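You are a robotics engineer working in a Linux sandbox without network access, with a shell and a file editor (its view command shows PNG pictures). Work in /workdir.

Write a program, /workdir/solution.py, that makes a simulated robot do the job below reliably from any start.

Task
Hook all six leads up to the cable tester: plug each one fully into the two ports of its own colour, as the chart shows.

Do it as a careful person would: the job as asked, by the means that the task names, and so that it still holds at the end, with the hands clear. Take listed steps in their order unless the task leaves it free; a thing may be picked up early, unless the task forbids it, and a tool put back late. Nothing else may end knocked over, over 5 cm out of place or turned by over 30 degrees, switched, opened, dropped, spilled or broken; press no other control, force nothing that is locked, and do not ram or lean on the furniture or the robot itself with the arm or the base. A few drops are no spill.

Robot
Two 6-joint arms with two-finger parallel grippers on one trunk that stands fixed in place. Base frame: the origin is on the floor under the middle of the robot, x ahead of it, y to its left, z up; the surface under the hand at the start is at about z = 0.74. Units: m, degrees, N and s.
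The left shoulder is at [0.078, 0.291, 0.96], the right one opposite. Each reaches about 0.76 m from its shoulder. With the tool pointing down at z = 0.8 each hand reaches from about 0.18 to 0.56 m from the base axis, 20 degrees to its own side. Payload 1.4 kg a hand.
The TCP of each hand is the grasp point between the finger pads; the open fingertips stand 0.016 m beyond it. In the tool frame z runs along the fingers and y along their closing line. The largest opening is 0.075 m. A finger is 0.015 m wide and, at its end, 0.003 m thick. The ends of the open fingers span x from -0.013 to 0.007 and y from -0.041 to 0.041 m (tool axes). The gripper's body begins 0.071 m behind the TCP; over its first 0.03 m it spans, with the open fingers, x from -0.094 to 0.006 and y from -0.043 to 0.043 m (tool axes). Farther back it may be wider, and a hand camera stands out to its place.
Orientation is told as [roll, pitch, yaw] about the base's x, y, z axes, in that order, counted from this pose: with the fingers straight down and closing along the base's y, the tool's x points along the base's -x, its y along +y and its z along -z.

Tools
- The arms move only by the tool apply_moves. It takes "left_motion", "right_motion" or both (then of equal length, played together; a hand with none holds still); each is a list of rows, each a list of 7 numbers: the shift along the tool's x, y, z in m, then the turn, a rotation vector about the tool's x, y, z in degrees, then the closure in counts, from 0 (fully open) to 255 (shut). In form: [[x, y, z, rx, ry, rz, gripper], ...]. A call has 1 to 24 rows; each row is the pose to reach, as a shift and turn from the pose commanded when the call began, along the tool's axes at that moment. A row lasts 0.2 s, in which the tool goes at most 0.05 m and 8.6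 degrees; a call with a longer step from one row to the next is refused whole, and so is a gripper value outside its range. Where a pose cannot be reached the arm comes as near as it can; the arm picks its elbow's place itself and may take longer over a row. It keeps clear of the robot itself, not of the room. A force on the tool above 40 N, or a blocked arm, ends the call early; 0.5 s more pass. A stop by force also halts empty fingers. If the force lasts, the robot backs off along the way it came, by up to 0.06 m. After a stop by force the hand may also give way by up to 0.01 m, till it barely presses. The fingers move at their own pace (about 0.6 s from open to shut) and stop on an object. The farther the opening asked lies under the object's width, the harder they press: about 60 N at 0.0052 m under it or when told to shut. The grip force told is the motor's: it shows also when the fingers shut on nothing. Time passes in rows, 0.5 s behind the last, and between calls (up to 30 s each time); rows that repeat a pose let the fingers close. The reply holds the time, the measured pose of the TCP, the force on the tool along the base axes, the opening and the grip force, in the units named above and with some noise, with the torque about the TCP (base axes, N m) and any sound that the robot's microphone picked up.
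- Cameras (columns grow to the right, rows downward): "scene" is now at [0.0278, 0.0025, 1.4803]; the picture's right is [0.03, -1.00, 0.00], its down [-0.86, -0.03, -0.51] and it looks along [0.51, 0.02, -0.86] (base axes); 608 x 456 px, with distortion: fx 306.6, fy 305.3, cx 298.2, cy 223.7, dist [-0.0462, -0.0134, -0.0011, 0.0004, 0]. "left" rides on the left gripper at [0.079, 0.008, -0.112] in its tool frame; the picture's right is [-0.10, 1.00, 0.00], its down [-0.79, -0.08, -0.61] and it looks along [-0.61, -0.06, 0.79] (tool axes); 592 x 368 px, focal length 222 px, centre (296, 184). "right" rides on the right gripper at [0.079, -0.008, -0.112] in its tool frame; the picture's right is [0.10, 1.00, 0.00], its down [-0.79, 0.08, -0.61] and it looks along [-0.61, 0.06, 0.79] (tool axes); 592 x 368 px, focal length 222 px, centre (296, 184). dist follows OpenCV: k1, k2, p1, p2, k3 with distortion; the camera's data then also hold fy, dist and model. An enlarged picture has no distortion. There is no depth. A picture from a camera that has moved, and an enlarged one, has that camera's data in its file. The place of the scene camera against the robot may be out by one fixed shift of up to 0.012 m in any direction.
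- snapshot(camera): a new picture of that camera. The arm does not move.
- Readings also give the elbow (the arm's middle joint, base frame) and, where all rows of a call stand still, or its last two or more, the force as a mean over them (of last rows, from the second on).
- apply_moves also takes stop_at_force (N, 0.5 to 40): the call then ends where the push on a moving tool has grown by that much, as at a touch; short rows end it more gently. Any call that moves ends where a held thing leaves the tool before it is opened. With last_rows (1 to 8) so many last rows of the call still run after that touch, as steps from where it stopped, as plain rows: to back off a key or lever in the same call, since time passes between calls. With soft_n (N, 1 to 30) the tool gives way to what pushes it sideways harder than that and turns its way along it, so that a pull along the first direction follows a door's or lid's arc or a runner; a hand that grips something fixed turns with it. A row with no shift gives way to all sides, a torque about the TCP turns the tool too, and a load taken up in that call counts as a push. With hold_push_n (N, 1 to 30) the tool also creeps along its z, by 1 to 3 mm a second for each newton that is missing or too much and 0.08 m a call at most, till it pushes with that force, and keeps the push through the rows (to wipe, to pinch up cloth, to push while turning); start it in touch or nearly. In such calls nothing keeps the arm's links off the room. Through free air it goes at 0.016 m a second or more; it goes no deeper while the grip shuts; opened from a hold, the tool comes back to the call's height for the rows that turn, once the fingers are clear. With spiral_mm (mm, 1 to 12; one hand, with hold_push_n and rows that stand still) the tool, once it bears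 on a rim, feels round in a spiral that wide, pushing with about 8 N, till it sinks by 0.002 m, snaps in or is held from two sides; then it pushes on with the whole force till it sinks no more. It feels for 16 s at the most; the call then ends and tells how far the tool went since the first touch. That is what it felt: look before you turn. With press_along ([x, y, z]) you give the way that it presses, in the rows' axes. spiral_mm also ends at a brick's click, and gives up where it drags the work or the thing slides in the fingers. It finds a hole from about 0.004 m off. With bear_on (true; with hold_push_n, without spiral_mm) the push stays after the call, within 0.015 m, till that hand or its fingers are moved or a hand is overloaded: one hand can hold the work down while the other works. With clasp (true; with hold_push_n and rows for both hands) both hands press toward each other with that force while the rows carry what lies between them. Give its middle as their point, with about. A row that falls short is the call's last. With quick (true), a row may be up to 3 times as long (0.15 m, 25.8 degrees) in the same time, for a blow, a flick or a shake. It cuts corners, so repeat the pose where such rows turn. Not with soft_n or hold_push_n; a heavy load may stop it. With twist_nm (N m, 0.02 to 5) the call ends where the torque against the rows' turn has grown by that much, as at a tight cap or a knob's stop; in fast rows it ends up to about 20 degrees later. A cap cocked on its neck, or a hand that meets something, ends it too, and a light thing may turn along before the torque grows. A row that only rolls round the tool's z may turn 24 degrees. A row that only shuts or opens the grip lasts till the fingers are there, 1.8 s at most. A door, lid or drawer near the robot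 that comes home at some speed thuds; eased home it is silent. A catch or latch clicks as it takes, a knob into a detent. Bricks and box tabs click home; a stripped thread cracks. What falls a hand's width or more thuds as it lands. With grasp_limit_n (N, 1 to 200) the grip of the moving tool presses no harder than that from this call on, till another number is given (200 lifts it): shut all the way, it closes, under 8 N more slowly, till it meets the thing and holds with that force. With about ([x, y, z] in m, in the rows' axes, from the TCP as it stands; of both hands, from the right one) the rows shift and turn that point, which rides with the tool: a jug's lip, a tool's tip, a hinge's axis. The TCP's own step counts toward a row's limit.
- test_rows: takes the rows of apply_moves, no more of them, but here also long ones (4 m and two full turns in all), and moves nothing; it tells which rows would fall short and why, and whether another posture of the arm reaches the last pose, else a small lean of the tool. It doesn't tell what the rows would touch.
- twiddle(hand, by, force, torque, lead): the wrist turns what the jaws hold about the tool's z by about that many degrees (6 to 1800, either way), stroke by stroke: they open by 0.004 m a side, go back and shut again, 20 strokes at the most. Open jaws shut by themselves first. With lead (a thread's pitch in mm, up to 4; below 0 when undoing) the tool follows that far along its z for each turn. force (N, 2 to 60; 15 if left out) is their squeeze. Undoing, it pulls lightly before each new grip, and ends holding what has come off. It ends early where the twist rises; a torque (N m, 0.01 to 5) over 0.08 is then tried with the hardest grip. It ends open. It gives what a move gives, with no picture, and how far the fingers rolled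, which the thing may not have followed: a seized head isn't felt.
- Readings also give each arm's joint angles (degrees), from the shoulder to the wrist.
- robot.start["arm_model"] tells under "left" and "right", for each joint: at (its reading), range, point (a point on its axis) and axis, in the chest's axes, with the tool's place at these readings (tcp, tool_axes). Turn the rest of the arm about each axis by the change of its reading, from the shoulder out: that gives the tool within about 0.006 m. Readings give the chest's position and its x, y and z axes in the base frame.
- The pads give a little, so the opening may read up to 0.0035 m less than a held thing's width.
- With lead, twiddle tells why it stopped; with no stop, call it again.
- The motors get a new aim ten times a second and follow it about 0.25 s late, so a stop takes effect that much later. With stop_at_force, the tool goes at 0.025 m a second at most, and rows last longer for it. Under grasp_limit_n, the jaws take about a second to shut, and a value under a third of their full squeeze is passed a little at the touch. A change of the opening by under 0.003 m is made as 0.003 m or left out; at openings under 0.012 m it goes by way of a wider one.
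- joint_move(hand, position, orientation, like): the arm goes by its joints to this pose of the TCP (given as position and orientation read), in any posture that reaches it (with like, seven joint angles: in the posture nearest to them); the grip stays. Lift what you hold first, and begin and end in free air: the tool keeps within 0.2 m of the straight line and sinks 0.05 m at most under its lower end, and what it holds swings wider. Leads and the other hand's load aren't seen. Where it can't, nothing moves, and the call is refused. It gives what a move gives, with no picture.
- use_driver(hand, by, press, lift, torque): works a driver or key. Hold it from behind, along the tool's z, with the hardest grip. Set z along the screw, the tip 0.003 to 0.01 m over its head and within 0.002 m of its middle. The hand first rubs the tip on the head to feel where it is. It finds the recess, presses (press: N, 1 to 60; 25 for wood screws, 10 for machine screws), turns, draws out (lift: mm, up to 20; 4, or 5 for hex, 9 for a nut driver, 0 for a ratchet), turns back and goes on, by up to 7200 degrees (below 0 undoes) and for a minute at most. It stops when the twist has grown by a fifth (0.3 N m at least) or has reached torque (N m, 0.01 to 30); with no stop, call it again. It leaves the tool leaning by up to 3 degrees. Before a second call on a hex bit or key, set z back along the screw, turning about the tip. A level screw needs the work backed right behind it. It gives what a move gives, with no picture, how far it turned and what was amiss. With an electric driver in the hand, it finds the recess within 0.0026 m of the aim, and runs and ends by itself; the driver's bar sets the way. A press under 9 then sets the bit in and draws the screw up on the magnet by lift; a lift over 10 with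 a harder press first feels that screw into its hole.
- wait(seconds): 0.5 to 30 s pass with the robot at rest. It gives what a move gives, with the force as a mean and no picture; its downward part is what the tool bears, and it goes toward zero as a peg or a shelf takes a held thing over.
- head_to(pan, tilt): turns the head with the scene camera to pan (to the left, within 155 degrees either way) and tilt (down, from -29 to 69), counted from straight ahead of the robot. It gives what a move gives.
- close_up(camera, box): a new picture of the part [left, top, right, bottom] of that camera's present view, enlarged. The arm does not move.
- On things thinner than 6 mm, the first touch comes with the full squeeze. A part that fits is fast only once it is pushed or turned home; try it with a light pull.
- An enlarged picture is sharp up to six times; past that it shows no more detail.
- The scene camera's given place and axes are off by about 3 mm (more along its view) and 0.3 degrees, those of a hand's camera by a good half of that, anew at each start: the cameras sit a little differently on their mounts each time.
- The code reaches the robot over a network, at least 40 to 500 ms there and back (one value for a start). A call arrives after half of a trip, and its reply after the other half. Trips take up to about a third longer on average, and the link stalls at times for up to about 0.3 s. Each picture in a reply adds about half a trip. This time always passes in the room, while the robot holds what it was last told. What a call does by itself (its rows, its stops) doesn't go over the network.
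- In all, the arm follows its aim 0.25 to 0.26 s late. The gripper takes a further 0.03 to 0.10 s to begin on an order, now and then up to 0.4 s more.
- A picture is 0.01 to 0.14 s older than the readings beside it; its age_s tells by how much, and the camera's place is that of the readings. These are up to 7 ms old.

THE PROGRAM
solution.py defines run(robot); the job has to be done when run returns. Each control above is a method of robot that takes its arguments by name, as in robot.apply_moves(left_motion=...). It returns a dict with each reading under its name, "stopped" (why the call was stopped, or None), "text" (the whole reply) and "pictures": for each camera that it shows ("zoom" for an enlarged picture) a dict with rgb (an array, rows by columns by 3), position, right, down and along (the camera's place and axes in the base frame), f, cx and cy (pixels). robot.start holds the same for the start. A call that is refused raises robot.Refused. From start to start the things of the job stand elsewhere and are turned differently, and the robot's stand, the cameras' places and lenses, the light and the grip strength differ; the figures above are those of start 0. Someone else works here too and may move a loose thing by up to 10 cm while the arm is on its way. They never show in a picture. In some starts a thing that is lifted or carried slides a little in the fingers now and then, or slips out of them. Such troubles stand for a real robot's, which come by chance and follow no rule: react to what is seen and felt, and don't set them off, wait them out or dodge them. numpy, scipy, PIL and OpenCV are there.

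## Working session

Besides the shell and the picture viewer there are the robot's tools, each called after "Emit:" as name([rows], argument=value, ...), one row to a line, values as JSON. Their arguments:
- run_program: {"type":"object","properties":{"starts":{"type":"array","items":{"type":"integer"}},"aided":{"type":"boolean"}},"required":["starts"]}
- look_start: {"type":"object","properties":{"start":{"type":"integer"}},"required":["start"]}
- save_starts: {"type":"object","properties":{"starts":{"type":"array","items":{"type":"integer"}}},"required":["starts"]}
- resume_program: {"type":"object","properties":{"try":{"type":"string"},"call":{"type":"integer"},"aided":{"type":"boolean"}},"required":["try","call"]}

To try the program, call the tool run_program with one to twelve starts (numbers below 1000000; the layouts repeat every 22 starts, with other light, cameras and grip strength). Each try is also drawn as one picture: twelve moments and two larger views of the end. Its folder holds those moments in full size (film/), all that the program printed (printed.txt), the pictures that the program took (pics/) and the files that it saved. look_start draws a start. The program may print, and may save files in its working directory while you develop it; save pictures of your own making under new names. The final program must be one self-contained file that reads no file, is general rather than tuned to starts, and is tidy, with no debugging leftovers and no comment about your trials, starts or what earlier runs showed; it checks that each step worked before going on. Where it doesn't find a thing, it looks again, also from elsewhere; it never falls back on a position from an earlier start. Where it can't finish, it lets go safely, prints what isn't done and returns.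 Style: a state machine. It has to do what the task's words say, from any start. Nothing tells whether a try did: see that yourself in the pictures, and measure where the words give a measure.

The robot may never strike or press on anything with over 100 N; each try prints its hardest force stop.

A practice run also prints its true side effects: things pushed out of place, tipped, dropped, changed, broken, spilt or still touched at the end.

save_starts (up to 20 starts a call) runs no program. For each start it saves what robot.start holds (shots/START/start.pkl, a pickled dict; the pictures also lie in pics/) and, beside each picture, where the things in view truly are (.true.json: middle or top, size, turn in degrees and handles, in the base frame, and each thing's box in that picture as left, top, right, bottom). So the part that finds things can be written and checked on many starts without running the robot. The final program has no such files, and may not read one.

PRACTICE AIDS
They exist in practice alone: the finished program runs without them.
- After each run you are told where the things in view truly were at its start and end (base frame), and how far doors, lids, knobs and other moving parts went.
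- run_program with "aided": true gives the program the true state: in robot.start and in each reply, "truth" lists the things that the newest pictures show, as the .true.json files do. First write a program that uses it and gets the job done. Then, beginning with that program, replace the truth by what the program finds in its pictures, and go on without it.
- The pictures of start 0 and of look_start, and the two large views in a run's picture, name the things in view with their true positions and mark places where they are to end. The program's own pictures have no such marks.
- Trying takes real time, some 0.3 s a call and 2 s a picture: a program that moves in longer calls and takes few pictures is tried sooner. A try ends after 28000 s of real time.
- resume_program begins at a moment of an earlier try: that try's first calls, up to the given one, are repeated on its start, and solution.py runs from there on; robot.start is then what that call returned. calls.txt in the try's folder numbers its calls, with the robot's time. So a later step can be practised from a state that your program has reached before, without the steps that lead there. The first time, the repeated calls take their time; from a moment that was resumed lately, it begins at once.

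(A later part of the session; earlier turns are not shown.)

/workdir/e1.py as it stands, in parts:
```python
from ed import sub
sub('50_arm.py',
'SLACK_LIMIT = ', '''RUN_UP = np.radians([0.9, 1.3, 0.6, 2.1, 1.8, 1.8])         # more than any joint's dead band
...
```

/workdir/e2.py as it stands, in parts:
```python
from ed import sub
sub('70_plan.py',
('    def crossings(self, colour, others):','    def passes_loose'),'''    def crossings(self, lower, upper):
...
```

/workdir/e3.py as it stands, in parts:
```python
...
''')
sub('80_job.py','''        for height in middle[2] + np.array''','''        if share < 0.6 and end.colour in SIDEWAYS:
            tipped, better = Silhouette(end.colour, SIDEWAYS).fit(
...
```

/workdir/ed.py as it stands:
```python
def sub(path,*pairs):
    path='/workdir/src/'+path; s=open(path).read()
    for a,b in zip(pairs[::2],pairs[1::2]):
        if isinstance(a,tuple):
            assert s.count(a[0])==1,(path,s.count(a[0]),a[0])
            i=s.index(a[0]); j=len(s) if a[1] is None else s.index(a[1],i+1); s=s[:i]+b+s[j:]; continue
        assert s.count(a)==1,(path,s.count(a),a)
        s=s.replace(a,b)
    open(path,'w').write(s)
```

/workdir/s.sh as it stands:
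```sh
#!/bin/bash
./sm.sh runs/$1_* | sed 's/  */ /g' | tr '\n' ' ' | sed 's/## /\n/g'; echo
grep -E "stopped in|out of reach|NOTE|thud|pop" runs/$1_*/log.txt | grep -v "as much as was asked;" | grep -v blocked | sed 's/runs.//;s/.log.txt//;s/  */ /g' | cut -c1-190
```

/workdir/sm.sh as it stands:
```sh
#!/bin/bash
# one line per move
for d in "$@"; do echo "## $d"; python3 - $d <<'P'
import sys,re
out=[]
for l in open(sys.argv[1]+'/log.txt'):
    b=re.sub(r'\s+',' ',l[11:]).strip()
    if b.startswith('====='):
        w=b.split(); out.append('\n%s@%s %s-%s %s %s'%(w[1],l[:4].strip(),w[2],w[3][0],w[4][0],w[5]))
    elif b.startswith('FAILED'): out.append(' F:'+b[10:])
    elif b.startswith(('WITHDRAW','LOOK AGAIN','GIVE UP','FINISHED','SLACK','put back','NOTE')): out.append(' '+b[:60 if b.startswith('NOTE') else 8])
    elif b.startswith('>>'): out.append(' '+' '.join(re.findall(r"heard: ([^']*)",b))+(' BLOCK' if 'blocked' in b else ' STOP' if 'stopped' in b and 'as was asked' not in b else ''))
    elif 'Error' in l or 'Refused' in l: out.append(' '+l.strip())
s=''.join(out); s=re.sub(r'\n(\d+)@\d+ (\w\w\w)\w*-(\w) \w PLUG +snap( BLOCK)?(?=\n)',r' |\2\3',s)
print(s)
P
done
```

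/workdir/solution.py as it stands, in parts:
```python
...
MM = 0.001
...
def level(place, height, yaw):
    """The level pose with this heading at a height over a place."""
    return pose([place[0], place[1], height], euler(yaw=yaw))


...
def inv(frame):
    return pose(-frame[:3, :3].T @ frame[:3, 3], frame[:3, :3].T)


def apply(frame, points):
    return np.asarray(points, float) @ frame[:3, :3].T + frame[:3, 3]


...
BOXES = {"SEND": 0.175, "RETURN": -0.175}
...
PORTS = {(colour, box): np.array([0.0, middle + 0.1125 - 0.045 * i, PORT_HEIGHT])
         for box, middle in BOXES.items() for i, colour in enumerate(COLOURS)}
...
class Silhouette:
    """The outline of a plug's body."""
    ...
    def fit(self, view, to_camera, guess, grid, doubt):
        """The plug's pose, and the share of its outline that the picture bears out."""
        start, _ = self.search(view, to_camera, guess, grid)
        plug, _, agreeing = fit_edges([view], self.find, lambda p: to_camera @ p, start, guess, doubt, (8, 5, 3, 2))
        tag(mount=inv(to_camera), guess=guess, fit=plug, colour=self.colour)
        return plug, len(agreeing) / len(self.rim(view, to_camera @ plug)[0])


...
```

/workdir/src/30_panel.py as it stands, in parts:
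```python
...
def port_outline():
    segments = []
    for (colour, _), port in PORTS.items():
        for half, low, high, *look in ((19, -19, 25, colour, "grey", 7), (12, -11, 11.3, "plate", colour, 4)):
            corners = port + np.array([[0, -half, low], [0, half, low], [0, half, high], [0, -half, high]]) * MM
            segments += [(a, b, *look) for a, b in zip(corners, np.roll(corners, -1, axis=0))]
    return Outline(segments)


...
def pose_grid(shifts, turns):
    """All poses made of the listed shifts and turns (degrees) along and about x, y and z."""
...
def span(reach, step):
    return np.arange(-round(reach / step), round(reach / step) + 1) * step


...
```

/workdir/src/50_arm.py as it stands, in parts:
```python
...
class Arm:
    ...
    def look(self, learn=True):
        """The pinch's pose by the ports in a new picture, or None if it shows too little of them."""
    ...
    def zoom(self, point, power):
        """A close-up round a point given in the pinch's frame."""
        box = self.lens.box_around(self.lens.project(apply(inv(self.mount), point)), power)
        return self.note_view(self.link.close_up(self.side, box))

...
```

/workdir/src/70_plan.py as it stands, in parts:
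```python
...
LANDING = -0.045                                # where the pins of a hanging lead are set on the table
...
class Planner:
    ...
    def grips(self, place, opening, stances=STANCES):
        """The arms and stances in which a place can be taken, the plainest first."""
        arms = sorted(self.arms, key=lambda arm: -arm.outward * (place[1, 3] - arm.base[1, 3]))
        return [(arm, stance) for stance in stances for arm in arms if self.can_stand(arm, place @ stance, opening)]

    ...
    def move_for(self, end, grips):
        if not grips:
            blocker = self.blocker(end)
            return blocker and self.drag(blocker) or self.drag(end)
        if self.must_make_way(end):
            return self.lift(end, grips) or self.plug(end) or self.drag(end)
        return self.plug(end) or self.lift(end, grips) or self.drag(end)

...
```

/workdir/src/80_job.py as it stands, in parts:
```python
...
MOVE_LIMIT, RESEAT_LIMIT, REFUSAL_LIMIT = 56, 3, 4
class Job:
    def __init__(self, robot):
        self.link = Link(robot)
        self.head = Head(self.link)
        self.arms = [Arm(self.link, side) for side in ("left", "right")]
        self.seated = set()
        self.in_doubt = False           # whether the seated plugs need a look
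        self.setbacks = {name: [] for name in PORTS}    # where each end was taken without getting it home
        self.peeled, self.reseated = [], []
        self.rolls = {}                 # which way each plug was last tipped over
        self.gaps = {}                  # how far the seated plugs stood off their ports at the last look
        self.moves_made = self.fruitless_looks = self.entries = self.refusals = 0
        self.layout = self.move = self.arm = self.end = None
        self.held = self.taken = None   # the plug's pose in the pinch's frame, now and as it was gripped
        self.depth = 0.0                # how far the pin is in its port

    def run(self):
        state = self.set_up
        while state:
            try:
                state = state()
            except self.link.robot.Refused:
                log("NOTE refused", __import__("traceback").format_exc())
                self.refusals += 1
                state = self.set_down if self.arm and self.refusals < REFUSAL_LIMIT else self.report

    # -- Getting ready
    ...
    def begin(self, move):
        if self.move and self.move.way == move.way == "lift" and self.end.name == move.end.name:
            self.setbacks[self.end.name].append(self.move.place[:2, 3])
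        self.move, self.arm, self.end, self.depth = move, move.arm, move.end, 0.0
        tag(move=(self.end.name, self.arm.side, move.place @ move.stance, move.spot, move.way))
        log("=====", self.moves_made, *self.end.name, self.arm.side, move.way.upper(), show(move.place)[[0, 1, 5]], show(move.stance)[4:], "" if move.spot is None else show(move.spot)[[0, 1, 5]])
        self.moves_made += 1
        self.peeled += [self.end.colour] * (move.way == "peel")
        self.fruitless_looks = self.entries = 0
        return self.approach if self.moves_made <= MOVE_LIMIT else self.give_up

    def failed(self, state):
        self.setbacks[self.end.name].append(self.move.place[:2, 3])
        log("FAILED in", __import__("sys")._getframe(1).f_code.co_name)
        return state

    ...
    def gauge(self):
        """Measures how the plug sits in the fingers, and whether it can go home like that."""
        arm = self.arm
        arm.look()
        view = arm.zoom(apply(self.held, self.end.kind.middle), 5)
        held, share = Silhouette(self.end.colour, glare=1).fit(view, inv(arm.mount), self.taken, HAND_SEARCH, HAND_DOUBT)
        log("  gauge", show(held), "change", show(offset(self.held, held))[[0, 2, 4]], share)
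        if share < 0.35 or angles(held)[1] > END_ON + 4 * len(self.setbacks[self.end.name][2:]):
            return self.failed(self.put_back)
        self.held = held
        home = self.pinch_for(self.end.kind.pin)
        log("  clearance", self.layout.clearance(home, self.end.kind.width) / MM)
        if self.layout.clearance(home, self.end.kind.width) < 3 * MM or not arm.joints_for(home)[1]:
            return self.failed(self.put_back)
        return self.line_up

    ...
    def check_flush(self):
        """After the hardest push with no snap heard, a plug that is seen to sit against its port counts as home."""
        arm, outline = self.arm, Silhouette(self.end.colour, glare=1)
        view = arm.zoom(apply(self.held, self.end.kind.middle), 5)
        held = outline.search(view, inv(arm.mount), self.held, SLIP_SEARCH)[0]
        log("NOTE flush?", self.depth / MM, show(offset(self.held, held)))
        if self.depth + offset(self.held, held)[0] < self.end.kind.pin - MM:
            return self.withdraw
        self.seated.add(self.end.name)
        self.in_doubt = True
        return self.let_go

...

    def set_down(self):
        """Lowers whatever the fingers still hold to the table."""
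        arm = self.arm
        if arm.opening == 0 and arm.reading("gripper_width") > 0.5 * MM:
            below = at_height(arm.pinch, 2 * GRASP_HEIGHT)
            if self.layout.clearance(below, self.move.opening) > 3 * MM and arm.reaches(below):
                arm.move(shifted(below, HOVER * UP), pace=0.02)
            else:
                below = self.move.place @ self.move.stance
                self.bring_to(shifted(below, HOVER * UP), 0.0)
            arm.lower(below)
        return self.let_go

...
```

Emit:
run_program(starts=[161,183,205,168])

```text
start 161: the program ran to its end; ended at 710 s after 588 calls; force stops 0; side effects: none; picture: runs/032_start161/film.png
truly, at the start (base frame, m): white lead middle [0.303, 0.037, 0.744]; white plug middle [0.436, 0.122, 0.747], turned -68.0 degrees; white plug middle [0.451, 0.089, 0.747], turned -65.0 degrees; yellow lead middle [0.343, 0.427, 0.742]; yellow plug middle [0.472, 0.355, 0.746], turned -129.0 degrees; yellow plug middle [0.44, 0.315, 0.746], turned -129.0 degrees; green lead middle [0.366, -0.184, 0.744]; green plug middle [0.506, -0.142, 0.746], turned -84.0 degrees; green plug middle [0.51, -0.194, 0.746], turned -84.0 degrees; blue lead middle [0.342, 0.221, 0.742]; blue plug middle [0.487, 0.247, 0.747], turned -90.0 degrees; blue plug middle [0.487, 0.195, 0.747], turned -90.0 degrees; red lead middle [0.317, 0.003, 0.744]; red plug middle [0.466, 0.016, 0.746], turned -92.0 degrees; red plug middle [0.456, -0.034, 0.746], turned -92.0 degrees; black lead middle [0.297, -0.249, 0.744]
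truly, at the end (base frame, m): white lead middle [0.446, -0.032, 0.763]; white plug middle [0.547, 0.112, 0.782], turned -90.0 degrees; white plug middle [0.547, -0.237, 0.782], turned -91.0 degrees; yellow lead middle [0.431, 0.029, 0.764]; yellow plug middle [0.542, 0.202, 0.782], turned -90.0 degrees; yellow plug middle [0.542, -0.148, 0.782], turned -90.0 degrees; green lead middle [0.434, -0.016, 0.755]; green plug middle [0.54, 0.157, 0.782], turned -89.0 degrees; green plug middle [0.54, -0.192, 0.782], turned -91.0 degrees; blue lead middle [0.44, 0.1, 0.758]; blue plug middle [0.541, 0.292, 0.782], turned -89.0 degrees; blue plug middle [0.541, -0.058, 0.782], turned -90.0 degrees; red lead middle [0.452, 0.128, 0.76]; red plug middle [0.538, 0.337, 0.782], turned -89.0 degrees; red plug middle [0.538, -0.013, 0.781], turned -89.0 degrees; black lead middle [0.428, 0.073, 0.763]
All six leads are hooked up.
real 1405 cpu 50

start 183: the program ran to its end; ended at 698 s after 522 calls; force stops 0; side effects: none; picture: runs/032_start183/film.png
truly, at the start (base frame, m): white lead middle [0.303, 0.037, 0.744]; white plug middle [0.436, 0.122, 0.747], turned -68.0 degrees; white plug middle [0.451, 0.089, 0.747], turned -65.0 degrees; yellow lead middle [0.343, 0.427, 0.742]; yellow plug middle [0.472, 0.355, 0.746], turned -129.0 degrees; yellow plug middle [0.44, 0.315, 0.746], turned -129.0 degrees; green lead middle [0.366, -0.184, 0.744]; green plug middle [0.506, -0.142, 0.746], turned -84.0 degrees; green plug middle [0.51, -0.194, 0.746], turned -84.0 degrees; blue lead middle [0.342, 0.221, 0.742]; blue plug middle [0.487, 0.247, 0.747], turned -90.0 degrees; blue plug middle [0.487, 0.195, 0.747], turned -90.0 degrees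; red lead middle [0.317, 0.003, 0.744]; red plug middle [0.466, 0.016, 0.746], turned -92.0 degrees; red plug middle [0.456, -0.034, 0.746], turned -92.0 degrees; black lead middle [0.297, -0.249, 0.744]
truly, at the end (base frame, m): white lead middle [0.434, -0.043, 0.76]; white plug middle [0.547, 0.112, 0.782], turned -90.0 degrees; white plug middle [0.547, -0.238, 0.782], turned -90.0 degrees; yellow lead middle [0.432, 0.029, 0.763]; yellow plug middle [0.542, 0.202, 0.782], turned -90.0 degrees; yellow plug middle [0.542, -0.148, 0.782], turned -90.0 degrees; green lead middle [0.435, -0.023, 0.758]; green plug middle [0.54, 0.157, 0.782], turned -89.0 degrees; green plug middle [0.54, -0.193, 0.782], turned -90.0 degrees; blue lead middle [0.437, 0.129, 0.761]; blue plug middle [0.542, 0.292, 0.782], turned -90.0 degrees; blue plug middle [0.541, -0.057, 0.782], turned -91.0 degrees; red lead middle [0.444, 0.133, 0.762]; red plug middle [0.538, 0.337, 0.782], turned -89.0 degrees; red plug middle [0.538, -0.013, 0.782], turned -90.0 degrees; black lead middle [0.428, 0.073, 0.762]
All six leads are hooked up.
real 1349 cpu 43

start 205: the program ran to its end; ended at 774 s after 625 calls; force stops 0; side effects: none; picture: runs/032_start205/film.png
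truly, at the start (base frame, m): white lead middle [0.303, 0.037, 0.744]; white plug middle [0.436, 0.122, 0.747], turned -68.0 degrees; white plug middle [0.451, 0.089, 0.747], turned -65.0 degrees; yellow lead middle [0.343, 0.427, 0.742]; yellow plug middle [0.472, 0.355, 0.746], turned -129.0 degrees; yellow plug middle [0.44, 0.315, 0.746], turned -129.0 degrees; green lead middle [0.366, -0.184, 0.744]; green plug middle [0.506, -0.142, 0.746], turned -84.0 degrees; green plug middle [0.51, -0.194, 0.746], turned -84.0 degrees; blue lead middle [0.342, 0.221, 0.742]; blue plug middle [0.487, 0.247, 0.747], turned -90.0 degrees; blue plug middle [0.487, 0.195, 0.747], turned -90.0 degrees; red lead middle [0.317, 0.003, 0.744]; red plug middle [0.466, 0.016, 0.746], turned -92.0 degrees; red plug middle [0.456, -0.034, 0.746], turned -92.0 degrees; black lead middle [0.297, -0.249, 0.744]
truly, at the end (base frame, m): white lead middle [0.442, -0.036, 0.76]; white plug middle [0.547, 0.112, 0.782], turned -90.0 degrees; white plug middle [0.547, -0.238, 0.782], turned -90.0 degrees; yellow lead middle [0.434, 0.019, 0.762]; yellow plug middle [0.542, 0.202, 0.782], turned -90.0 degrees; yellow plug middle [0.542, -0.148, 0.782], turned -90.0 degrees; green lead middle [0.432, -0.013, 0.76]; green plug middle [0.54, 0.157, 0.782], turned -90.0 degrees; green plug middle [0.54, -0.193, 0.782], turned -91.0 degrees; blue lead middle [0.434, 0.118, 0.758]; blue plug middle [0.542, 0.292, 0.782], turned -90.0 degrees; blue plug middle [0.541, -0.058, 0.782], turned -91.0 degrees; red lead middle [0.443, 0.136, 0.758]; red plug middle [0.539, 0.337, 0.782], turned -90.0 degrees; red plug middle [0.538, -0.012, 0.782], turned -90.0 degrees; black lead middle [0.427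, 0.072, 0.763]
All six leads are hooked up.
real 1491 cpu 56

start 168: the program ran to its end; ended at 637 s after 519 calls; force stops 0; side effects: none; picture: runs/032_start168/film.png
truly, at the start (base frame, m): white lead middle [0.335, 0.111, 0.743]; white plug middle [0.488, 0.128, 0.747], turned -86.0 degrees; white plug middle [0.495, 0.077, 0.747], turned -95.0 degrees; yellow lead middle [0.344, 0.332, 0.742]; yellow plug middle [0.479, 0.392, 0.746], turned -76.0 degrees; yellow plug middle [0.492, 0.341, 0.746], turned -76.0 degrees; green lead middle [0.282, -0.151, 0.742]; green plug middle [0.411, -0.082, 0.746], turned -72.0 degrees; green plug middle [0.426, -0.131, 0.746], turned -72.0 degrees; blue lead middle [0.355, 0.171, 0.743]; blue plug middle [0.495, 0.225, 0.747], turned -80.0 degrees; blue plug middle [0.499, 0.173, 0.747], turned -76.0 degrees; red lead middle [0.336, -0.042, 0.742]; red plug middle [0.474, -0.01, 0.746], turned -78.0 degrees; red plug middle [0.484, -0.061, 0.746], turned -78.0 degrees; black lead middle [0.307, -0.323, 0.742]
truly, at the end (base frame, m): white lead middle [0.446, -0.031, 0.762]; white plug middle [0.547, 0.112, 0.782], turned -90.0 degrees; white plug middle [0.547, -0.237, 0.782], turned -91.0 degrees; yellow lead middle [0.431, 0.028, 0.764]; yellow plug middle [0.542, 0.202, 0.782], turned -90.0 degrees; yellow plug middle [0.542, -0.148, 0.782], turned -90.0 degrees; green lead middle [0.433, -0.017, 0.759]; green plug middle [0.54, 0.157, 0.782], turned -90.0 degrees; green plug middle [0.54, -0.193, 0.782], turned -90.0 degrees; blue lead middle [0.434, 0.117, 0.757]; blue plug middle [0.542, 0.292, 0.782], turned -90.0 degrees; blue plug middle [0.541, -0.058, 0.782],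 turned -91.0 degrees; red lead middle [0.453, 0.135, 0.763]; red plug middle [0.538, 0.337, 0.782], turned -89.0 degrees; red plug middle [0.538, -0.013, 0.782], turned -90.0 degrees; black lead middle [0.427, 0.073, 0.762]
All six leads are hooked up.
real 1263 cpu 42
```

```bash
cd /workdir && cp solution.py old/solution_032.py && ./s.sh 032 | sed -E 's/\|[a-z]{3}[SR] ?/./g' | cut -c1-700; python3 final.py old/final_try.py; awk 'length>120{print FILENAME": "FNR": "$0}' old/final_try.py
```

```text
runs/032_start161  0@25 white-R l LIFT .2@81 red-S r LIFT ..5@171 green-S r PEEL  6@190 green-R r PLUG WITHDRAW snap 7@233 white-R r PLUG F:take_plug 8@248 red-S l TUG ..11@328 white-R l TUG ..14@411 yellow-R l LIFT ..17@500 black-S r LIFT .19@552 black-S l PLUG snap FINISHED 
runs/032_start168  0@25 red-S r LIFT ...4@142 white-R l PEEL .....10@333 yellow-R l TUG  11@349 black-S r LIFT ..14@430 yellow-R l LIFT .16@482 yellow-R r PLUG snap FINISHED 
runs/032_start183  0@25 white-R l LIFT .2@85 red-S l LIFT ..5@167 green-S r PEEL .....11@350 yellow-R l LIFT ..14@432 black-S r LIFT .16@486 black-S l PLUG snap FINISHED 
runs/032_start205  0@25 white-R l LIFT .2@79 red-S r LIFT ..5@161 green-S r PEEL .7@214 white-R r PLUG F:take_plug 8@229 white-R r PLUG F:gauge put back  9@254 red-S r TUG  10@271 red-S r TUG ..13@355 red-S l TUG .15@403 green-S l TUG .17@449 yellow-R l LIFT ..20@536 black-S r LIFT .22@588 black-S l PLUG snap FINISHED 
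1923 lines; longest 123
old/final_try.py: 566:             return np.vstack([slope * weights[:, None], np.eye(6) * weights[-1] / 20]), np.r_[miss * weights, np.zeros(6)]
old/final_try.py: 684:         choices = pose_grid([span(0.008, 0.001), span(0.008, 0.001), span(0.008, 0.002)], [0, 0, 0]) @ inv(self.read_mount)
old/final_try.py: 1226:         return np.mean([PORTS[colour, box][1] for box in BOXES]) - np.mean([cable[0, 1] for cable in self.cables[colour]])
old/final_try.py: 1265:         return next(filter(None, (peels.get(end.colour) or self.move_for(end, grips[end.name]) for end in ranked)), None)
old/final_try.py: 1441:                 spots = (level([x, lane], 0.0, 90 * end.outward) for x in np.arange(LANDING + 0.03 - length, -0.2, 0.01))
old/final_try.py: 1767:         held, share = Silhouette(self.end.colour, glare=1).fit(view, inv(arm.mount), self.taken, HAND_SEARCH, HAND_DOUBT)
```

```bash
cd /workdir && python3 - <<'E'
from ed import sub
sub('50_arm.py','''            return np.vstack([slope * weights[:, None], np.eye(6) * weights[-1] / 20]), np.r_[miss * weights, np.zeros(6)]
''','''            damping = np.eye(6) * weights[-1] / 20
            return np.vstack([slope * weights[:, None], damping]), np.r_[miss * weights, np.zeros(6)]
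''','''        choices = pose_grid([span(0.008, 0.001), span(0.008, 0.001), span(0.008, 0.002)], [0, 0, 0]) @ inv(self.read_mount)
''','''        shifts = pose_grid([span(0.008, 0.001), span(0.008, 0.001), span(0.008, 0.002)], [0, 0, 0])
        choices = shifts @ inv(self.read_mount)
''')
sub('70_plan.py','''        return np.mean([PORTS[colour, box][1] for box in BOXES]) - np.mean([cable[0, 1] for cable in self.cables[colour]])
''','''        goal = np.mean([PORTS[colour, box][1] for box in BOXES])
        return goal - np.mean([cable[0, 1] for cable in self.cables[colour]])
''','''        return next(filter(None, (peels.get(end.colour) or self.move_for(end, grips[end.name]) for end in ranked)), None)
''','''        moves = (peels.get(end.colour) or self.move_for(end, grips[end.name]) for end in ranked)
        return next(filter(None, moves), None)
''','''                spots = (level([x, lane], 0.0, 90 * end.outward) for x in np.arange(LANDING + 0.03 - length, -0.2, 0.01))
''','''                spots = (level([x, lane], 0.0, 90 * end.outward)
                         for x in np.arange(LANDING + 0.03 - length, -0.2, 0.01))
''')
sub('80_job.py','''        arm = self.arm
        arm.look()
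        view = arm.zoom(apply(self.held, self.end.kind.middle), 5)
        held, share = Silhouette(self.end.colour, glare=1).fit(view,''','''        arm, outline = self.arm, Silhouette(self.end.colour, glare=1)
        arm.look()
        view = arm.zoom(apply(self.held, self.end.kind.middle), 5)
        held, share = outline.fit(view,''','''                self.refusals += 1
                state = self.set_down if self.arm and self.refusals < REFUSAL_LIMIT else self.report
''','''                state = self.recover
''','''    def set_down(self):
''','''    def recover(self):
        """After a refused call the move is broken off, and the job too if even that keeps being refused."""
        self.refusals += 1
        return self.failed(self.set_down) if self.move and self.refusals < REFUSAL_LIMIT else self.report

    def set_down(self):
''','        self.fruitless_looks = self.entries = 0\n        return self.approach','        self.fruitless_looks = self.entries = self.refusals = 0\n        return self.approach')
sub('30_panel.py','''            corners = port + np.array([[0, -half, low], [0, half, low], [0, half, high], [0, -half, high]]) * MM
            segments += [(a, b, *look) for a, b in zip(corners, np.roll(corners, -1, axis=0))]
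''','''            square = port + np.array([[0, -half, low], [0, half, low], [0, half, high], [0, -half, high]]) * MM
            segments += [(a, b, *look) for a, b in zip(square, np.roll(square, -1, axis=0))]
''')
E
python3 final.py && python3 -c "import solution" && grep -n -i -E "DEV|truth|debug|trial|print\(|pickle|open\(" solution.py; grep -n "#" solution.py | grep -v -- "-----" | cut -c1-150 | awk -F'#' '{print $2}' | tr '\n' '|'; echo; sed -n 1,18p solution.py; tail -22 solution.py; cp solution.py old/final_033.py
```

```text
1932 lines; longest 120
94:    """Six standard deviations of a pose, in metres and radians."""
1935:        print("Not fully plugged in: " + ", ".join(missing) if missing else "All six leads are hooked up.")
 Poses (4 x 4 matrices)| The things of the job. The world frame is the tester's: its origin lies on| the table, midway along the front of the two boxes; x goes into the ports.| the tester's own case and the chart| The saturations between which a colour begins to count: as a rule, and on a plug's face that glare has paled.| Pictures, and the camera's pose from the pattern round the ports| A plug's pose from its outline in a hand camera's picture| The arms. A hand's pose is that of its "pinch": the lowest corner of the| fingertips, with x ahead and z up while the tool leans as it does for plugging.| command to joint| reading to joint| N m per radian| of the elbow, for work| of the arm, in front of the trunk| the robot's own, with a margin| more than any joint's dead band| how far the hand may miss a pose on its way| how far the joints trail their commands beyond the dead band| -- Where the hand is| -- Moving| The table from above: where the cables and the loose plugs lie| Choosing the next move. A "place" is a level pose on a plug or cable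, with x| toward the pin; a "stance" is the hand's pose in that frame.| the pinch behind a body's front and over its underside| how much wider than a thing the fingers open| distances between the two plugs of a lead| where the pins of a hanging lead are set on the table| The bow that a hooked-up lead makes, from a port: x, and y toward its other port.| Fingers that come down askew turn a plug into line as they shut.| how far a peeled lead hangs down| The plug from which the cable runs anticlockwise goes to the left box, which leaves no loop.| -- Which end is next| -- How the hand can take it| -- Where it goes| The job, as a state machine: each state does one step, checks it and| returns the next state.| a pinch this high clears the seated plugs and their cables| the pin's tip is lined up this far before and over the port's middle| a plug that is seen to stand off farther is pushed home again| up to here it has snapped in already| degrees of dip from which the camera cannot tell how a held plug points| whether the seated plugs need a look| where each end was taken without getting it home| which way each plug was last tipped over| how far the seated plugs stood off their ports at the last look| the plug's pose in the pinch's frame, now and as it was gripped| how far the pin is in its port| -- Getting ready| -- Choosing| -- Taking hold| The full squeeze is kept from a plug that is caught together with something else.| A cable that is nipped at the very fingertips shows no width, yet can be drawn along the table.| -- Carrying| -- Plugging in| -- Leaving|
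"""Hooks six leads up to a cable tester, each into the two ports of its own colour.

The job runs as a state machine (class Job). The scene camera finds the tester and maps the leads on the
table, and a planner picks the next move: to plug an end in, or first to get it clear of the other leads.
A hand takes the plug, measures with its own camera how it holds it and where the port is, lines it up and
pushes it home till it snaps in. At the end every plug is looked at and, if it stands off, pushed home again.
"""

import copy

import cv2
import numpy as np
from scipy.optimize import lsq_linear
from scipy.spatial.transform import Rotation

MM = 0.001
UP = np.array([0.0, 0.0, 1.0])

        arm.grip(max(arm.reading("gripper_width") + 9 * MM, 14 * MM))
        return self.clear

    def clear(self):
        arm = self.arm
        start = arm.pinch
        arm.move(shifted(start @ pose([-4 * MM, 0, 0]), 0.05 * UP),
                 at_height(shifted(start, [-0.03, 0, 0]), 0.17), pace=0.025)
        arm.park()
        return self.survey

    def give_up(self):
        self.measure_gaps()
        return self.report

    def report(self):
        missing = [" ".join(name) for name in PORTS if name not in self.seated or self.gaps.get(name, 0) > FLUSH_GAP]
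        print("Not fully plugged in: " + ", ".join(missing) if missing else "All six leads are hooked up.")


def run(robot):
    Job(robot).run()
```

Emit:
run_program(starts=[110,111,112,113,114,115,116,117,118,119,120])

```text
start 110: the program ran to its end; ended at 792 s after 507 calls; force stops 0; side effects: none; picture: runs/033_start110/film.png
truly, at the start (base frame, m): white lead middle [0.341, 0.076, 0.743]; white plug middle [0.49, 0.124, 0.747], turned -81.0 degrees; white plug middle [0.501, 0.073, 0.747], turned -87.0 degrees; yellow lead middle [0.359, 0.368, 0.742]; yellow plug middle [0.507, 0.377, 0.746], turned -97.0 degrees; yellow plug middle [0.501, 0.326, 0.746], turned -97.0 degrees; green lead middle [0.34, -0.122, 0.743]; green plug middle [0.485, -0.103, 0.746], turned -93.0 degrees; green plug middle [0.48, -0.154, 0.746], turned -96.0 degrees; blue lead middle [0.329, 0.268, 0.742]; blue plug middle [0.473, 0.241, 0.747], turned -111.0 degrees; blue plug middle [0.455, 0.192, 0.747], turned -111.0 degrees; red lead middle [0.324, 0.037, 0.743]; red plug middle [0.467, 0.021, 0.746], turned -109.0 degrees; red plug middle [0.457, -0.03, 0.746], turned -104.0 degrees; black lead middle [0.324, -0.186, 0.743]
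truly, at the end (base frame, m): white lead middle [0.433, -0.047, 0.755]; white plug middle [0.547, 0.112, 0.782], turned -90.0 degrees; white plug middle [0.547, -0.238, 0.782], turned -90.0 degrees; yellow lead middle [0.432, 0.028, 0.763]; yellow plug middle [0.542, 0.202, 0.782], turned -90.0 degrees; yellow plug middle [0.542, -0.148, 0.782], turned -90.0 degrees; green lead middle [0.438, -0.014, 0.758]; green plug middle [0.54, 0.157, 0.782], turned -90.0 degrees; green plug middle [0.539, -0.192, 0.781], turned -91.0 degrees; blue lead middle [0.436, 0.124, 0.76]; blue plug middle [0.542, 0.292, 0.782], turned -89.0 degrees; blue plug middle [0.541, -0.058, 0.782], turned -91.0 degrees; red lead middle [0.43, 0.16, 0.758]; red plug middle [0.539, 0.337, 0.782], turned -89.0 degrees; red plug middle [0.538, -0.012, 0.782], turned -90.0 degrees; black lead middle [0.438, 0.051, 0.768]
All six leads are hooked up.

start 111: the program ran to its end; ended at 606 s after 492 calls; force stops 0; side effects: none; picture: runs/033_start111/film.png
truly, at the start (base frame, m): white lead middle [0.277, 0.002, 0.742]; white plug middle [0.426, 0.058, 0.747], turned -79.0 degrees; white plug middle [0.436, 0.007, 0.747], turned -79.0 degrees; yellow lead middle [0.316, 0.4, 0.742]; yellow plug middle [0.461, 0.373, 0.746], turned -111.0 degrees; yellow plug middle [0.443, 0.324, 0.746], turned -111.0 degrees; green lead middle [0.292, -0.233, 0.742]; green plug middle [0.428, -0.179, 0.746], turned -79.0 degrees; green plug middle [0.438, -0.23, 0.746], turned -79.0 degrees; blue lead middle [0.299, 0.272, 0.742]; blue plug middle [0.43, 0.204, 0.747], turned -128.0 degrees; blue plug middle [0.398, 0.163, 0.747], turned -128.0 degrees; red lead middle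 [0.305, -0.146, 0.742]; red plug middle [0.432, -0.073, 0.746], turned -70.0 degrees; red plug middle [0.449, -0.122, 0.746], turned -70.0 degrees; black lead middle [0.317, -0.409, 0.742]
truly, at the end (base frame, m): white lead middle [0.379, -0.1, 0.757]; white plug middle [0.497, 0.062, 0.782], turned -90.0 degrees; white plug middle [0.497, -0.288, 0.782], turned -90.0 degrees; yellow lead middle [0.382, -0.022, 0.763]; yellow plug middle [0.492, 0.152, 0.782], turned -90.0 degrees; yellow plug middle [0.492, -0.198, 0.782], turned -90.0 degrees; green lead middle [0.381, -0.068, 0.762]; green plug middle [0.49, 0.107, 0.782], turned -90.0 degrees; green plug middle [0.49, -0.243, 0.782], turned -90.0 degrees; blue lead middle [0.383, 0.069, 0.76]; blue plug middle [0.491, 0.242, 0.782], turned -89.0 degrees; blue plug middle [0.491, -0.108, 0.782], turned -91.0 degrees; red lead middle [0.384, 0.09, 0.76]; red plug middle [0.488, 0.286, 0.782], turned -86.0 degrees; red plug middle [0.488, -0.063, 0.781], turned -89.0 degrees; black lead middle [0.377, 0.024, 0.762]
All six leads are hooked up.

start 112: the program ran to its end; ended at 721 s after 523 calls; force stops 0; side effects: none; picture: runs/033_start112/film.png
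truly, at the start (base frame, m): white lead middle [0.286, -0.061, 0.742]; white plug middle [0.441, -0.089, 0.747], turned -110.0 degrees; white plug middle [0.425, -0.137, 0.747], turned -110.0 degrees; yellow lead middle [0.307, 0.224, 0.742]; yellow plug middle [0.454, 0.216, 0.746], turned -103.0 degrees; yellow plug middle [0.442, 0.166, 0.746], turned -103.0 degrees; green lead middle [0.28, -0.347, 0.742]; green plug middle [0.415, -0.291, 0.746], turned -77.0 degrees; green plug middle [0.426, -0.341, 0.746], turned -77.0 degrees; blue lead middle [0.293, 0.03, 0.742]; blue plug middle [0.433, 0.075, 0.747], turned -81.0 degrees; blue plug middle [0.44, 0.024, 0.747], turned -84.0 degrees; red lead middle [0.289, -0.221, 0.742]; red plug middle [0.434, -0.197, 0.746], turned -91.0 degrees; red plug middle [0.433, -0.249, 0.746], turned -91.0 degrees; black lead middle [0.305, -0.491, 0.742]
truly, at the end (base frame, m): white lead middle [0.4, -0.232, 0.762]; white plug middle [0.497, -0.087, 0.782], turned -90.0 degrees; white plug middle [0.497, -0.437, 0.782], turned -90.0 degrees; yellow lead middle [0.382, -0.172, 0.762]; yellow plug middle [0.492, 0.002, 0.782], turned -90.0 degrees; yellow plug middle [0.492, -0.347, 0.782], turned -90.0 degrees; green lead middle [0.383, -0.216, 0.758]; green plug middle [0.49, -0.043, 0.782], turned -90.0 degrees; green plug middle [0.49, -0.392, 0.781], turned -91.0 degrees; blue lead middle [0.383, -0.082, 0.758]; blue plug middle [0.491, 0.092, 0.782], turned -90.0 degrees; blue plug middle [0.491, -0.257, 0.782], turned -91.0 degrees; red lead middle [0.394, -0.066, 0.761]; red plug middle [0.488, 0.137, 0.782], turned -89.0 degrees; red plug middle [0.488, -0.213, 0.781], turned -90.0 degrees; black lead middle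 [0.378, -0.127, 0.763]
All six leads are hooked up.

start 113: the program ran to its end; ended at 749 s after 587 calls; force stops 0; side effects: none; picture: runs/033_start113/film.png
truly, at the start (base frame, m): white lead middle [0.356, 0.058, 0.742]; white plug middle [0.514, 0.061, 0.747], turned -98.0 degrees; white plug middle [0.507, 0.009, 0.747], turned -98.0 degrees; yellow lead middle [0.354, 0.206, 0.744]; yellow plug middle [0.471, 0.293, 0.746], turned -68.0 degrees; yellow plug middle [0.498, 0.248, 0.746], turned -66.0 degrees; green lead middle [0.287, -0.192, 0.744]; green plug middle [0.428, -0.14, 0.746], turned -76.0 degrees; green plug middle [0.428, -0.192, 0.746], turned -85.0 degrees; blue lead middle [0.344, 0.206, 0.744]; blue plug middle [0.488, 0.179, 0.747], turned -107.0 degrees; blue plug middle [0.47, 0.13, 0.747], turned -108.0 degrees; red lead middle [0.369, -0.069, 0.742]; red plug middle [0.513, -0.044, 0.746], turned -90.0 degrees; red plug middle [0.513, -0.096, 0.746], turned -90.0 degrees; black lead middle [0.319, -0.236, 0.742]
truly, at the end (base frame, m): white lead middle [0.426, -0.109, 0.759]; white plug middle [0.547, 0.062, 0.782], turned -90.0 degrees; white plug middle [0.547, -0.288, 0.782], turned -90.0 degrees; yellow lead middle [0.432, -0.023, 0.763]; yellow plug middle [0.542, 0.152, 0.782], turned -90.0 degrees; yellow plug middle [0.542, -0.198, 0.782], turned -90.0 degrees; green lead middle [0.435, -0.073, 0.76]; green plug middle [0.54, 0.107, 0.782], turned -89.0 degrees; green plug middle [0.54, -0.243, 0.782], turned -90.0 degrees; blue lead middle [0.434, 0.072, 0.76]; blue plug middle [0.542, 0.242, 0.782], turned -90.0 degrees; blue plug middle [0.541, -0.107, 0.782], turned -91.0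 degrees; red lead middle [0.43, 0.105, 0.758]; red plug middle [0.538, 0.287, 0.782], turned -89.0 degrees; red plug middle [0.538, -0.063, 0.782], turned -90.0 degrees; black lead middle [0.427, 0.022, 0.763]
All six leads are hooked up.

start 114: the program ran to its end; ended at 647 s after 480 calls; force stops 0; side effects: none; picture: runs/033_start114/film.png
truly, at the start (base frame, m): white lead middle [0.328, -0.1, 0.742]; white plug middle [0.47, -0.029, 0.747], turned -73.0 degrees; white plug middle [0.485, -0.078, 0.747], turned -73.0 degrees; yellow lead middle [0.305, 0.181, 0.742]; yellow plug middle [0.436, 0.248, 0.746], turned -73.0 degrees; yellow plug middle [0.451, 0.199, 0.746], turned -73.0 degrees; green lead middle [0.31, -0.271, 0.742]; green plug middle [0.454, -0.249, 0.746], turned -92.0 degrees; green plug middle [0.452, -0.301, 0.746], turned -92.0 degrees; blue lead middle [0.354, 0.053, 0.742]; blue plug middle [0.474, 0.138, 0.747], turned -65.0 degrees; blue plug middle [0.496, 0.091, 0.747], turned -65.0 degrees; red lead middle [0.34, -0.177, 0.742]; red plug middle [0.481, -0.134, 0.746], turned -83.0 degrees; red plug middle [0.487, -0.186, 0.746], turned -83.0 degrees; black lead middle [0.291, -0.399, 0.742]
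truly, at the end (base frame, m): white lead middle [0.449, -0.183, 0.762]; white plug middle [0.547, -0.038, 0.782], turned -90.0 degrees; white plug middle [0.547, -0.388, 0.782], turned -90.0 degrees; yellow lead middle [0.432, -0.122, 0.763]; yellow plug middle [0.542, 0.052, 0.782], turned -90.0 degrees; yellow plug middle [0.542, -0.298, 0.782], turned -90.0 degrees; green lead middle [0.432, -0.167, 0.758]; green plug middle [0.539, 0.007, 0.781], turned -89.0 degrees; green plug middle [0.54, -0.343, 0.782], turned -90.0 degrees; blue lead middle [0.433, -0.033, 0.757]; blue plug middle [0.541, 0.142, 0.782], turned -90.0 degrees; blue plug middle [0.541, -0.207, 0.782], turned -90.0 degrees; red lead middle [0.445, -0.018, 0.762]; red plug middle [0.538, 0.187, 0.782], turned -88.0 degrees; red plug middle [0.538, -0.163, 0.782], turned -90.0 degrees; black lead middle [0.427, -0.078, 0.762]
All six leads are hooked up.

start 115: the program ran to its end; ended at 673 s after 527 calls; force stops 0; side effects: none; picture: runs/033_start115/film.png
truly, at the start (base frame, m): white lead middle [0.34, 0.132, 0.743]; white plug middle [0.501, 0.092, 0.747], turned -112.0 degrees; white plug middle [0.464, 0.046, 0.747], turned -107.0 degrees; yellow lead middle [0.322, 0.376, 0.742]; yellow plug middle [0.47, 0.368, 0.746], turned -103.0 degrees; yellow plug middle [0.458, 0.317, 0.746], turned -103.0 degrees; green lead middle [0.364, -0.238, 0.742]; green plug middle [0.5, -0.185, 0.746], turned -79.0 degrees; green plug middle [0.51, -0.236, 0.746], turned -79.0 degrees; blue lead middle [0.339, 0.118, 0.744]; blue plug middle [0.459, 0.201, 0.747], turned -66.0 degrees; blue plug middle [0.482, 0.158, 0.748], turned -60.0 degrees; red lead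 middle [0.326, -0.089, 0.742]; red plug middle [0.467, -0.05, 0.746], turned -85.0 degrees; red plug middle [0.472, -0.102, 0.746], turned -85.0 degrees; black lead middle [0.323, -0.345, 0.742]
truly, at the end (base frame, m): white lead middle [0.426, -0.112, 0.759]; white plug middle [0.547, 0.062, 0.782], turned -90.0 degrees; white plug middle [0.547, -0.288, 0.782], turned -90.0 degrees; yellow lead middle [0.433, -0.015, 0.764]; yellow plug middle [0.542, 0.152, 0.782], turned -90.0 degrees; yellow plug middle [0.542, -0.198, 0.782], turned -90.0 degrees; green lead middle [0.434, -0.075, 0.762]; green plug middle [0.54, 0.107, 0.782], turned -90.0 degrees; green plug middle [0.54, -0.243, 0.782], turned -90.0 degrees; blue lead middle [0.435, 0.072, 0.76]; blue plug middle [0.542, 0.242, 0.782], turned -90.0 degrees; blue plug middle [0.541, -0.107, 0.782], turned -90.0 degrees; red lead middle [0.43, 0.107, 0.759]; red plug middle [0.538, 0.287, 0.782], turned -89.0 degrees; red plug middle [0.538, -0.062, 0.782], turned -90.0 degrees; black lead middle [0.427, 0.015, 0.764]
All six leads are hooked up.

start 116: the program ran to its end; ended at 739 s after 621 calls; force stops 0; side effects: none; picture: runs/033_start116/film.png
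truly, at the start (base frame, m): white lead middle [0.325, 0.012, 0.744]; white plug middle [0.473, 0.076, 0.747], turned -74.0 degrees; white plug middle [0.479, 0.028, 0.747], turned -79.0 degrees; yellow lead middle [0.285, 0.336, 0.742]; yellow plug middle [0.438, 0.33, 0.746], turned -99.0 degrees; yellow plug middle [0.417, 0.288, 0.746], turned -101.0 degrees; green lead middle [0.355, -0.144, 0.742]; green plug middle [0.497, -0.173, 0.746], turned -112.0 degrees; green plug middle [0.478, -0.221, 0.746], turned -112.0 degrees; blue lead middle [0.347, 0.253, 0.743]; blue plug middle [0.488, 0.244, 0.747], turned -99.0 degrees; blue plug middle [0.487, 0.192, 0.747], turned -109.0 degrees; red lead middle [0.307, -0.023, 0.744]; red plug middle [0.45, -0.031, 0.746], turned -97.0 degrees; red plug middle [0.446, -0.076, 0.746], turned -104.0 degrees; black lead middle [0.318, -0.366, 0.742]
truly, at the end (base frame, m): white lead middle [0.492, -0.089, 0.776]; white plug middle [0.547, 0.062, 0.782], turned -89.0 degrees; white plug middle [0.547, -0.287, 0.782], turned -90.0 degrees; yellow lead middle [0.432, -0.021, 0.762]; yellow plug middle [0.542, 0.152, 0.782], turned -90.0 degrees; yellow plug middle [0.542, -0.198, 0.782], turned -90.0 degrees; green lead middle [0.433, -0.068, 0.757]; green plug middle [0.54, 0.107, 0.782], turned -89.0 degrees; green plug middle [0.539, -0.242, 0.781], turned -91.0 degrees; blue lead middle [0.433, 0.068, 0.758]; blue plug middle [0.541, 0.242, 0.782], turned -89.0 degrees; blue plug middle [0.541, -0.108, 0.782], turned -91.0 degrees; red lead middle [0.486, 0.067, 0.77]; red plug middle [0.538, 0.286, 0.782], turned -86.0 degrees; red plug middle [0.538, -0.063, 0.781], turned -90.0 degrees; black lead middle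 [0.427, 0.022, 0.762]
All six leads are hooked up.

start 117: the program ran to its end; ended at 1241 s after 851 calls; force stops 0; side effects: none; picture: runs/033_start117/film.png
truly, at the start (base frame, m): white lead middle [0.303, 0.037, 0.744]; white plug middle [0.436, 0.122, 0.747], turned -68.0 degrees; white plug middle [0.451, 0.089, 0.747], turned -65.0 degrees; yellow lead middle [0.343, 0.427, 0.742]; yellow plug middle [0.472, 0.355, 0.746], turned -129.0 degrees; yellow plug middle [0.44, 0.315, 0.746], turned -129.0 degrees; green lead middle [0.366, -0.184, 0.744]; green plug middle [0.506, -0.142, 0.746], turned -84.0 degrees; green plug middle [0.51, -0.194, 0.746], turned -84.0 degrees; blue lead middle [0.342, 0.221, 0.742]; blue plug middle [0.487, 0.247, 0.747], turned -90.0 degrees; blue plug middle [0.487, 0.195, 0.747], turned -90.0 degrees; red lead middle [0.317, 0.003, 0.744]; red plug middle [0.466, 0.016, 0.746], turned -92.0 degrees; red plug middle [0.456, -0.034, 0.746], turned -92.0 degrees; black lead middle [0.297, -0.249, 0.744]
truly, at the end (base frame, m): white lead middle [0.491, -0.054, 0.776]; white plug middle [0.547, 0.112, 0.782], turned -90.0 degrees; white plug middle [0.547, -0.238, 0.782], turned -91.0 degrees; yellow lead middle [0.433, 0.025, 0.762]; yellow plug middle [0.542, 0.202, 0.782], turned -90.0 degrees; yellow plug middle [0.542, -0.148, 0.782], turned -90.0 degrees; green lead middle [0.442, 0.002, 0.76]; green plug middle [0.54, 0.157, 0.782], turned -90.0 degrees; green plug middle [0.539, -0.192, 0.781], turned -91.0 degrees; blue lead middle [0.433, 0.114, 0.758]; blue plug middle [0.541, 0.292, 0.782], turned -89.0 degrees; blue plug middle [0.541, -0.057, 0.782], turned -91.0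 degrees; red lead middle [0.483, 0.104, 0.772]; red plug middle [0.535, 0.331, 0.782], turned -75.0 degrees; red plug middle [0.538, -0.014, 0.781], turned -88.0 degrees; black lead middle [0.428, 0.066, 0.761]
Not fully plugged in: red SEND

start 118: the program ran to its end; ended at 847 s after 619 calls; force stops 0; side effects: none; picture: runs/033_start118/film.png
truly, at the start (base frame, m): white lead middle [0.331, 0.014, 0.744]; white plug middle [0.489, -0.006, 0.747], turned -104.0 degrees; white plug middle [0.471, -0.057, 0.747], turned -105.0 degrees; yellow lead middle [0.307, 0.216, 0.742]; yellow plug middle [0.454, 0.23, 0.746], turned -95.0 degrees; yellow plug middle [0.45, 0.178, 0.746], turned -95.0 degrees; green lead middle [0.342, -0.239, 0.742]; green plug middle [0.479, -0.288, 0.746], turned -120.0 degrees; green plug middle [0.453, -0.333, 0.746], turned -120.0 degrees; blue lead middle [0.352, -0.011, 0.743]; blue plug middle [0.45, 0.094, 0.747], turned -60.0 degrees; blue plug middle [0.487, 0.054, 0.747], turned -55.0 degrees; red lead middle [0.31, -0.132, 0.742]; red plug middle [0.457, -0.127, 0.746], turned -98.0 degrees; red plug middle [0.449, -0.178, 0.746], turned -98.0 degrees; black lead middle [0.404, -0.45, 0.742]
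truly, at the end (base frame, m): white lead middle [0.429, -0.198, 0.759]; white plug middle [0.547, -0.038, 0.782], turned -90.0 degrees; white plug middle [0.547, -0.387, 0.782], turned -90.0 degrees; yellow lead middle [0.431, -0.122, 0.763]; yellow plug middle [0.542, 0.052, 0.782], turned -89.0 degrees; yellow plug middle [0.542, -0.297, 0.782], turned -90.0 degrees; green lead middle [0.432, -0.168, 0.759]; green plug middle [0.54, 0.007, 0.782], turned -89.0 degrees; green plug middle [0.54, -0.342, 0.782], turned -91.0 degrees; blue lead middle [0.433, -0.033, 0.761]; blue plug middle [0.541, 0.142, 0.782], turned -89.0 degrees; blue plug middle [0.541, -0.207, 0.782], turned -91.0 degrees; red lead middle [0.431, 0.012, 0.758]; red plug middle [0.538, 0.187, 0.782], turned -90.0 degrees; red plug middle [0.538, -0.162, 0.782], turned -90.0 degrees; black lead middle [0.428, -0.078, 0.763]
All six leads are hooked up.

start 119: the program ran to its end; ended at 797 s after 629 calls; force stops 0; side effects: none; picture: runs/033_start119/film.png
truly, at the start (base frame, m): white lead middle [0.312, 0.049, 0.742]; white plug middle [0.467, 0.08, 0.747], turned -88.0 degrees; white plug middle [0.469, 0.028, 0.747], turned -88.0 degrees; yellow lead middle [0.343, 0.334, 0.743]; yellow plug middle [0.482, 0.383, 0.746], turned -85.0 degrees; yellow plug middle [0.491, 0.333, 0.746], turned -81.0 degrees; green lead middle [0.305, -0.149, 0.742]; green plug middle [0.45, -0.135, 0.746], turned -95.0 degrees; green plug middle [0.445, -0.187, 0.746], turned -95.0 degrees; blue lead middle [0.374, 0.29, 0.744]; blue plug middle [0.499, 0.214, 0.747], turned -130.0 degrees; blue plug middle [0.466, 0.174, 0.747], turned -132.0 degrees; red lead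 middle [0.33, -0.027, 0.742]; red plug middle [0.476, -0.012, 0.746], turned -94.0 degrees; red plug middle [0.472, -0.064, 0.746], turned -94.0 degrees; black lead middle [0.334, -0.251, 0.742]
truly, at the end (base frame, m): white lead middle [0.445, -0.084, 0.762]; white plug middle [0.547, 0.062, 0.782], turned -90.0 degrees; white plug middle [0.547, -0.288, 0.782], turned -90.0 degrees; yellow lead middle [0.45, -0.018, 0.773]; yellow plug middle [0.542, -0.197, 0.782], turned -91.0 degrees; yellow plug middle [0.542, 0.152, 0.782], turned -90.0 degrees; green lead middle [0.433, -0.069, 0.76]; green plug middle [0.54, 0.107, 0.782], turned -90.0 degrees; green plug middle [0.54, -0.243, 0.782], turned -91.0 degrees; blue lead middle [0.433, 0.067, 0.759]; blue plug middle [0.541, 0.242, 0.782], turned -89.0 degrees; blue plug middle [0.541, -0.107, 0.782], turned -91.0 degrees; red lead middle [0.459, 0.069, 0.767]; red plug middle [0.538, 0.287, 0.782], turned -89.0 degrees; red plug middle [0.538, -0.063, 0.781], turned -88.0 degrees; black lead middle [0.427, 0.022, 0.763]
All six leads are hooked up.

start 120: the program ran to its end; ended at 716 s after 547 calls; force stops 0; side effects: none; picture: runs/033_start120/film.png
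truly, at the start (base frame, m): white lead middle [0.326, -0.037, 0.742]; white plug middle [0.481, -0.074, 0.747], turned -113.0 degrees; white plug middle [0.461, -0.121, 0.747], turned -113.0 degrees; yellow lead middle [0.342, 0.217, 0.742]; yellow plug middle [0.49, 0.228, 0.746], turned -96.0 degrees; yellow plug middle [0.484, 0.176, 0.746], turned -96.0 degrees; green lead middle [0.318, -0.418, 0.745]; green plug middle [0.424, -0.319, 0.747], turned -59.0 degrees; green plug middle [0.452, -0.362, 0.747], turned -60.0 degrees; blue lead middle [0.307, 0.021, 0.744]; blue plug middle [0.446, 0.07, 0.747], turned -81.0 degrees; blue plug middle [0.454, 0.019, 0.747], turned -81.0 degrees; red lead middle [0.331, -0.281, 0.744]; red plug middle [0.445, -0.183, 0.746], turned -60.0 degrees; red plug middle [0.464, -0.232, 0.746], turned -64.0 degrees; black lead middle [0.36, -0.397, 0.743]
truly, at the end (base frame, m): white lead middle [0.428, -0.253, 0.758]; white plug middle [0.547, -0.088, 0.782], turned -90.0 degrees; white plug middle [0.547, -0.438, 0.782], turned -90.0 degrees; yellow lead middle [0.432, -0.171, 0.763]; yellow plug middle [0.542, 0.002, 0.782], turned -90.0 degrees; yellow plug middle [0.542, -0.348, 0.782], turned -90.0 degrees; green lead middle [0.433, -0.223, 0.76]; green plug middle [0.54, -0.043, 0.782], turned -90.0 degrees; green plug middle [0.54, -0.393, 0.782], turned -90.0 degrees; blue lead middle [0.434, -0.08, 0.757]; blue plug middle [0.541, 0.092, 0.782], turned -89.0 degrees; blue plug middle [0.541, -0.257, 0.782], turned -90.0 degrees; red lead middle [0.435, -0.053, 0.758]; red plug middle [0.538, 0.137, 0.782], turned -89.0 degrees; red plug middle [0.538, -0.212, 0.782], turned -91.0 degrees; black lead middle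 [0.429, -0.131, 0.761]
All six leads are hooked up.
```

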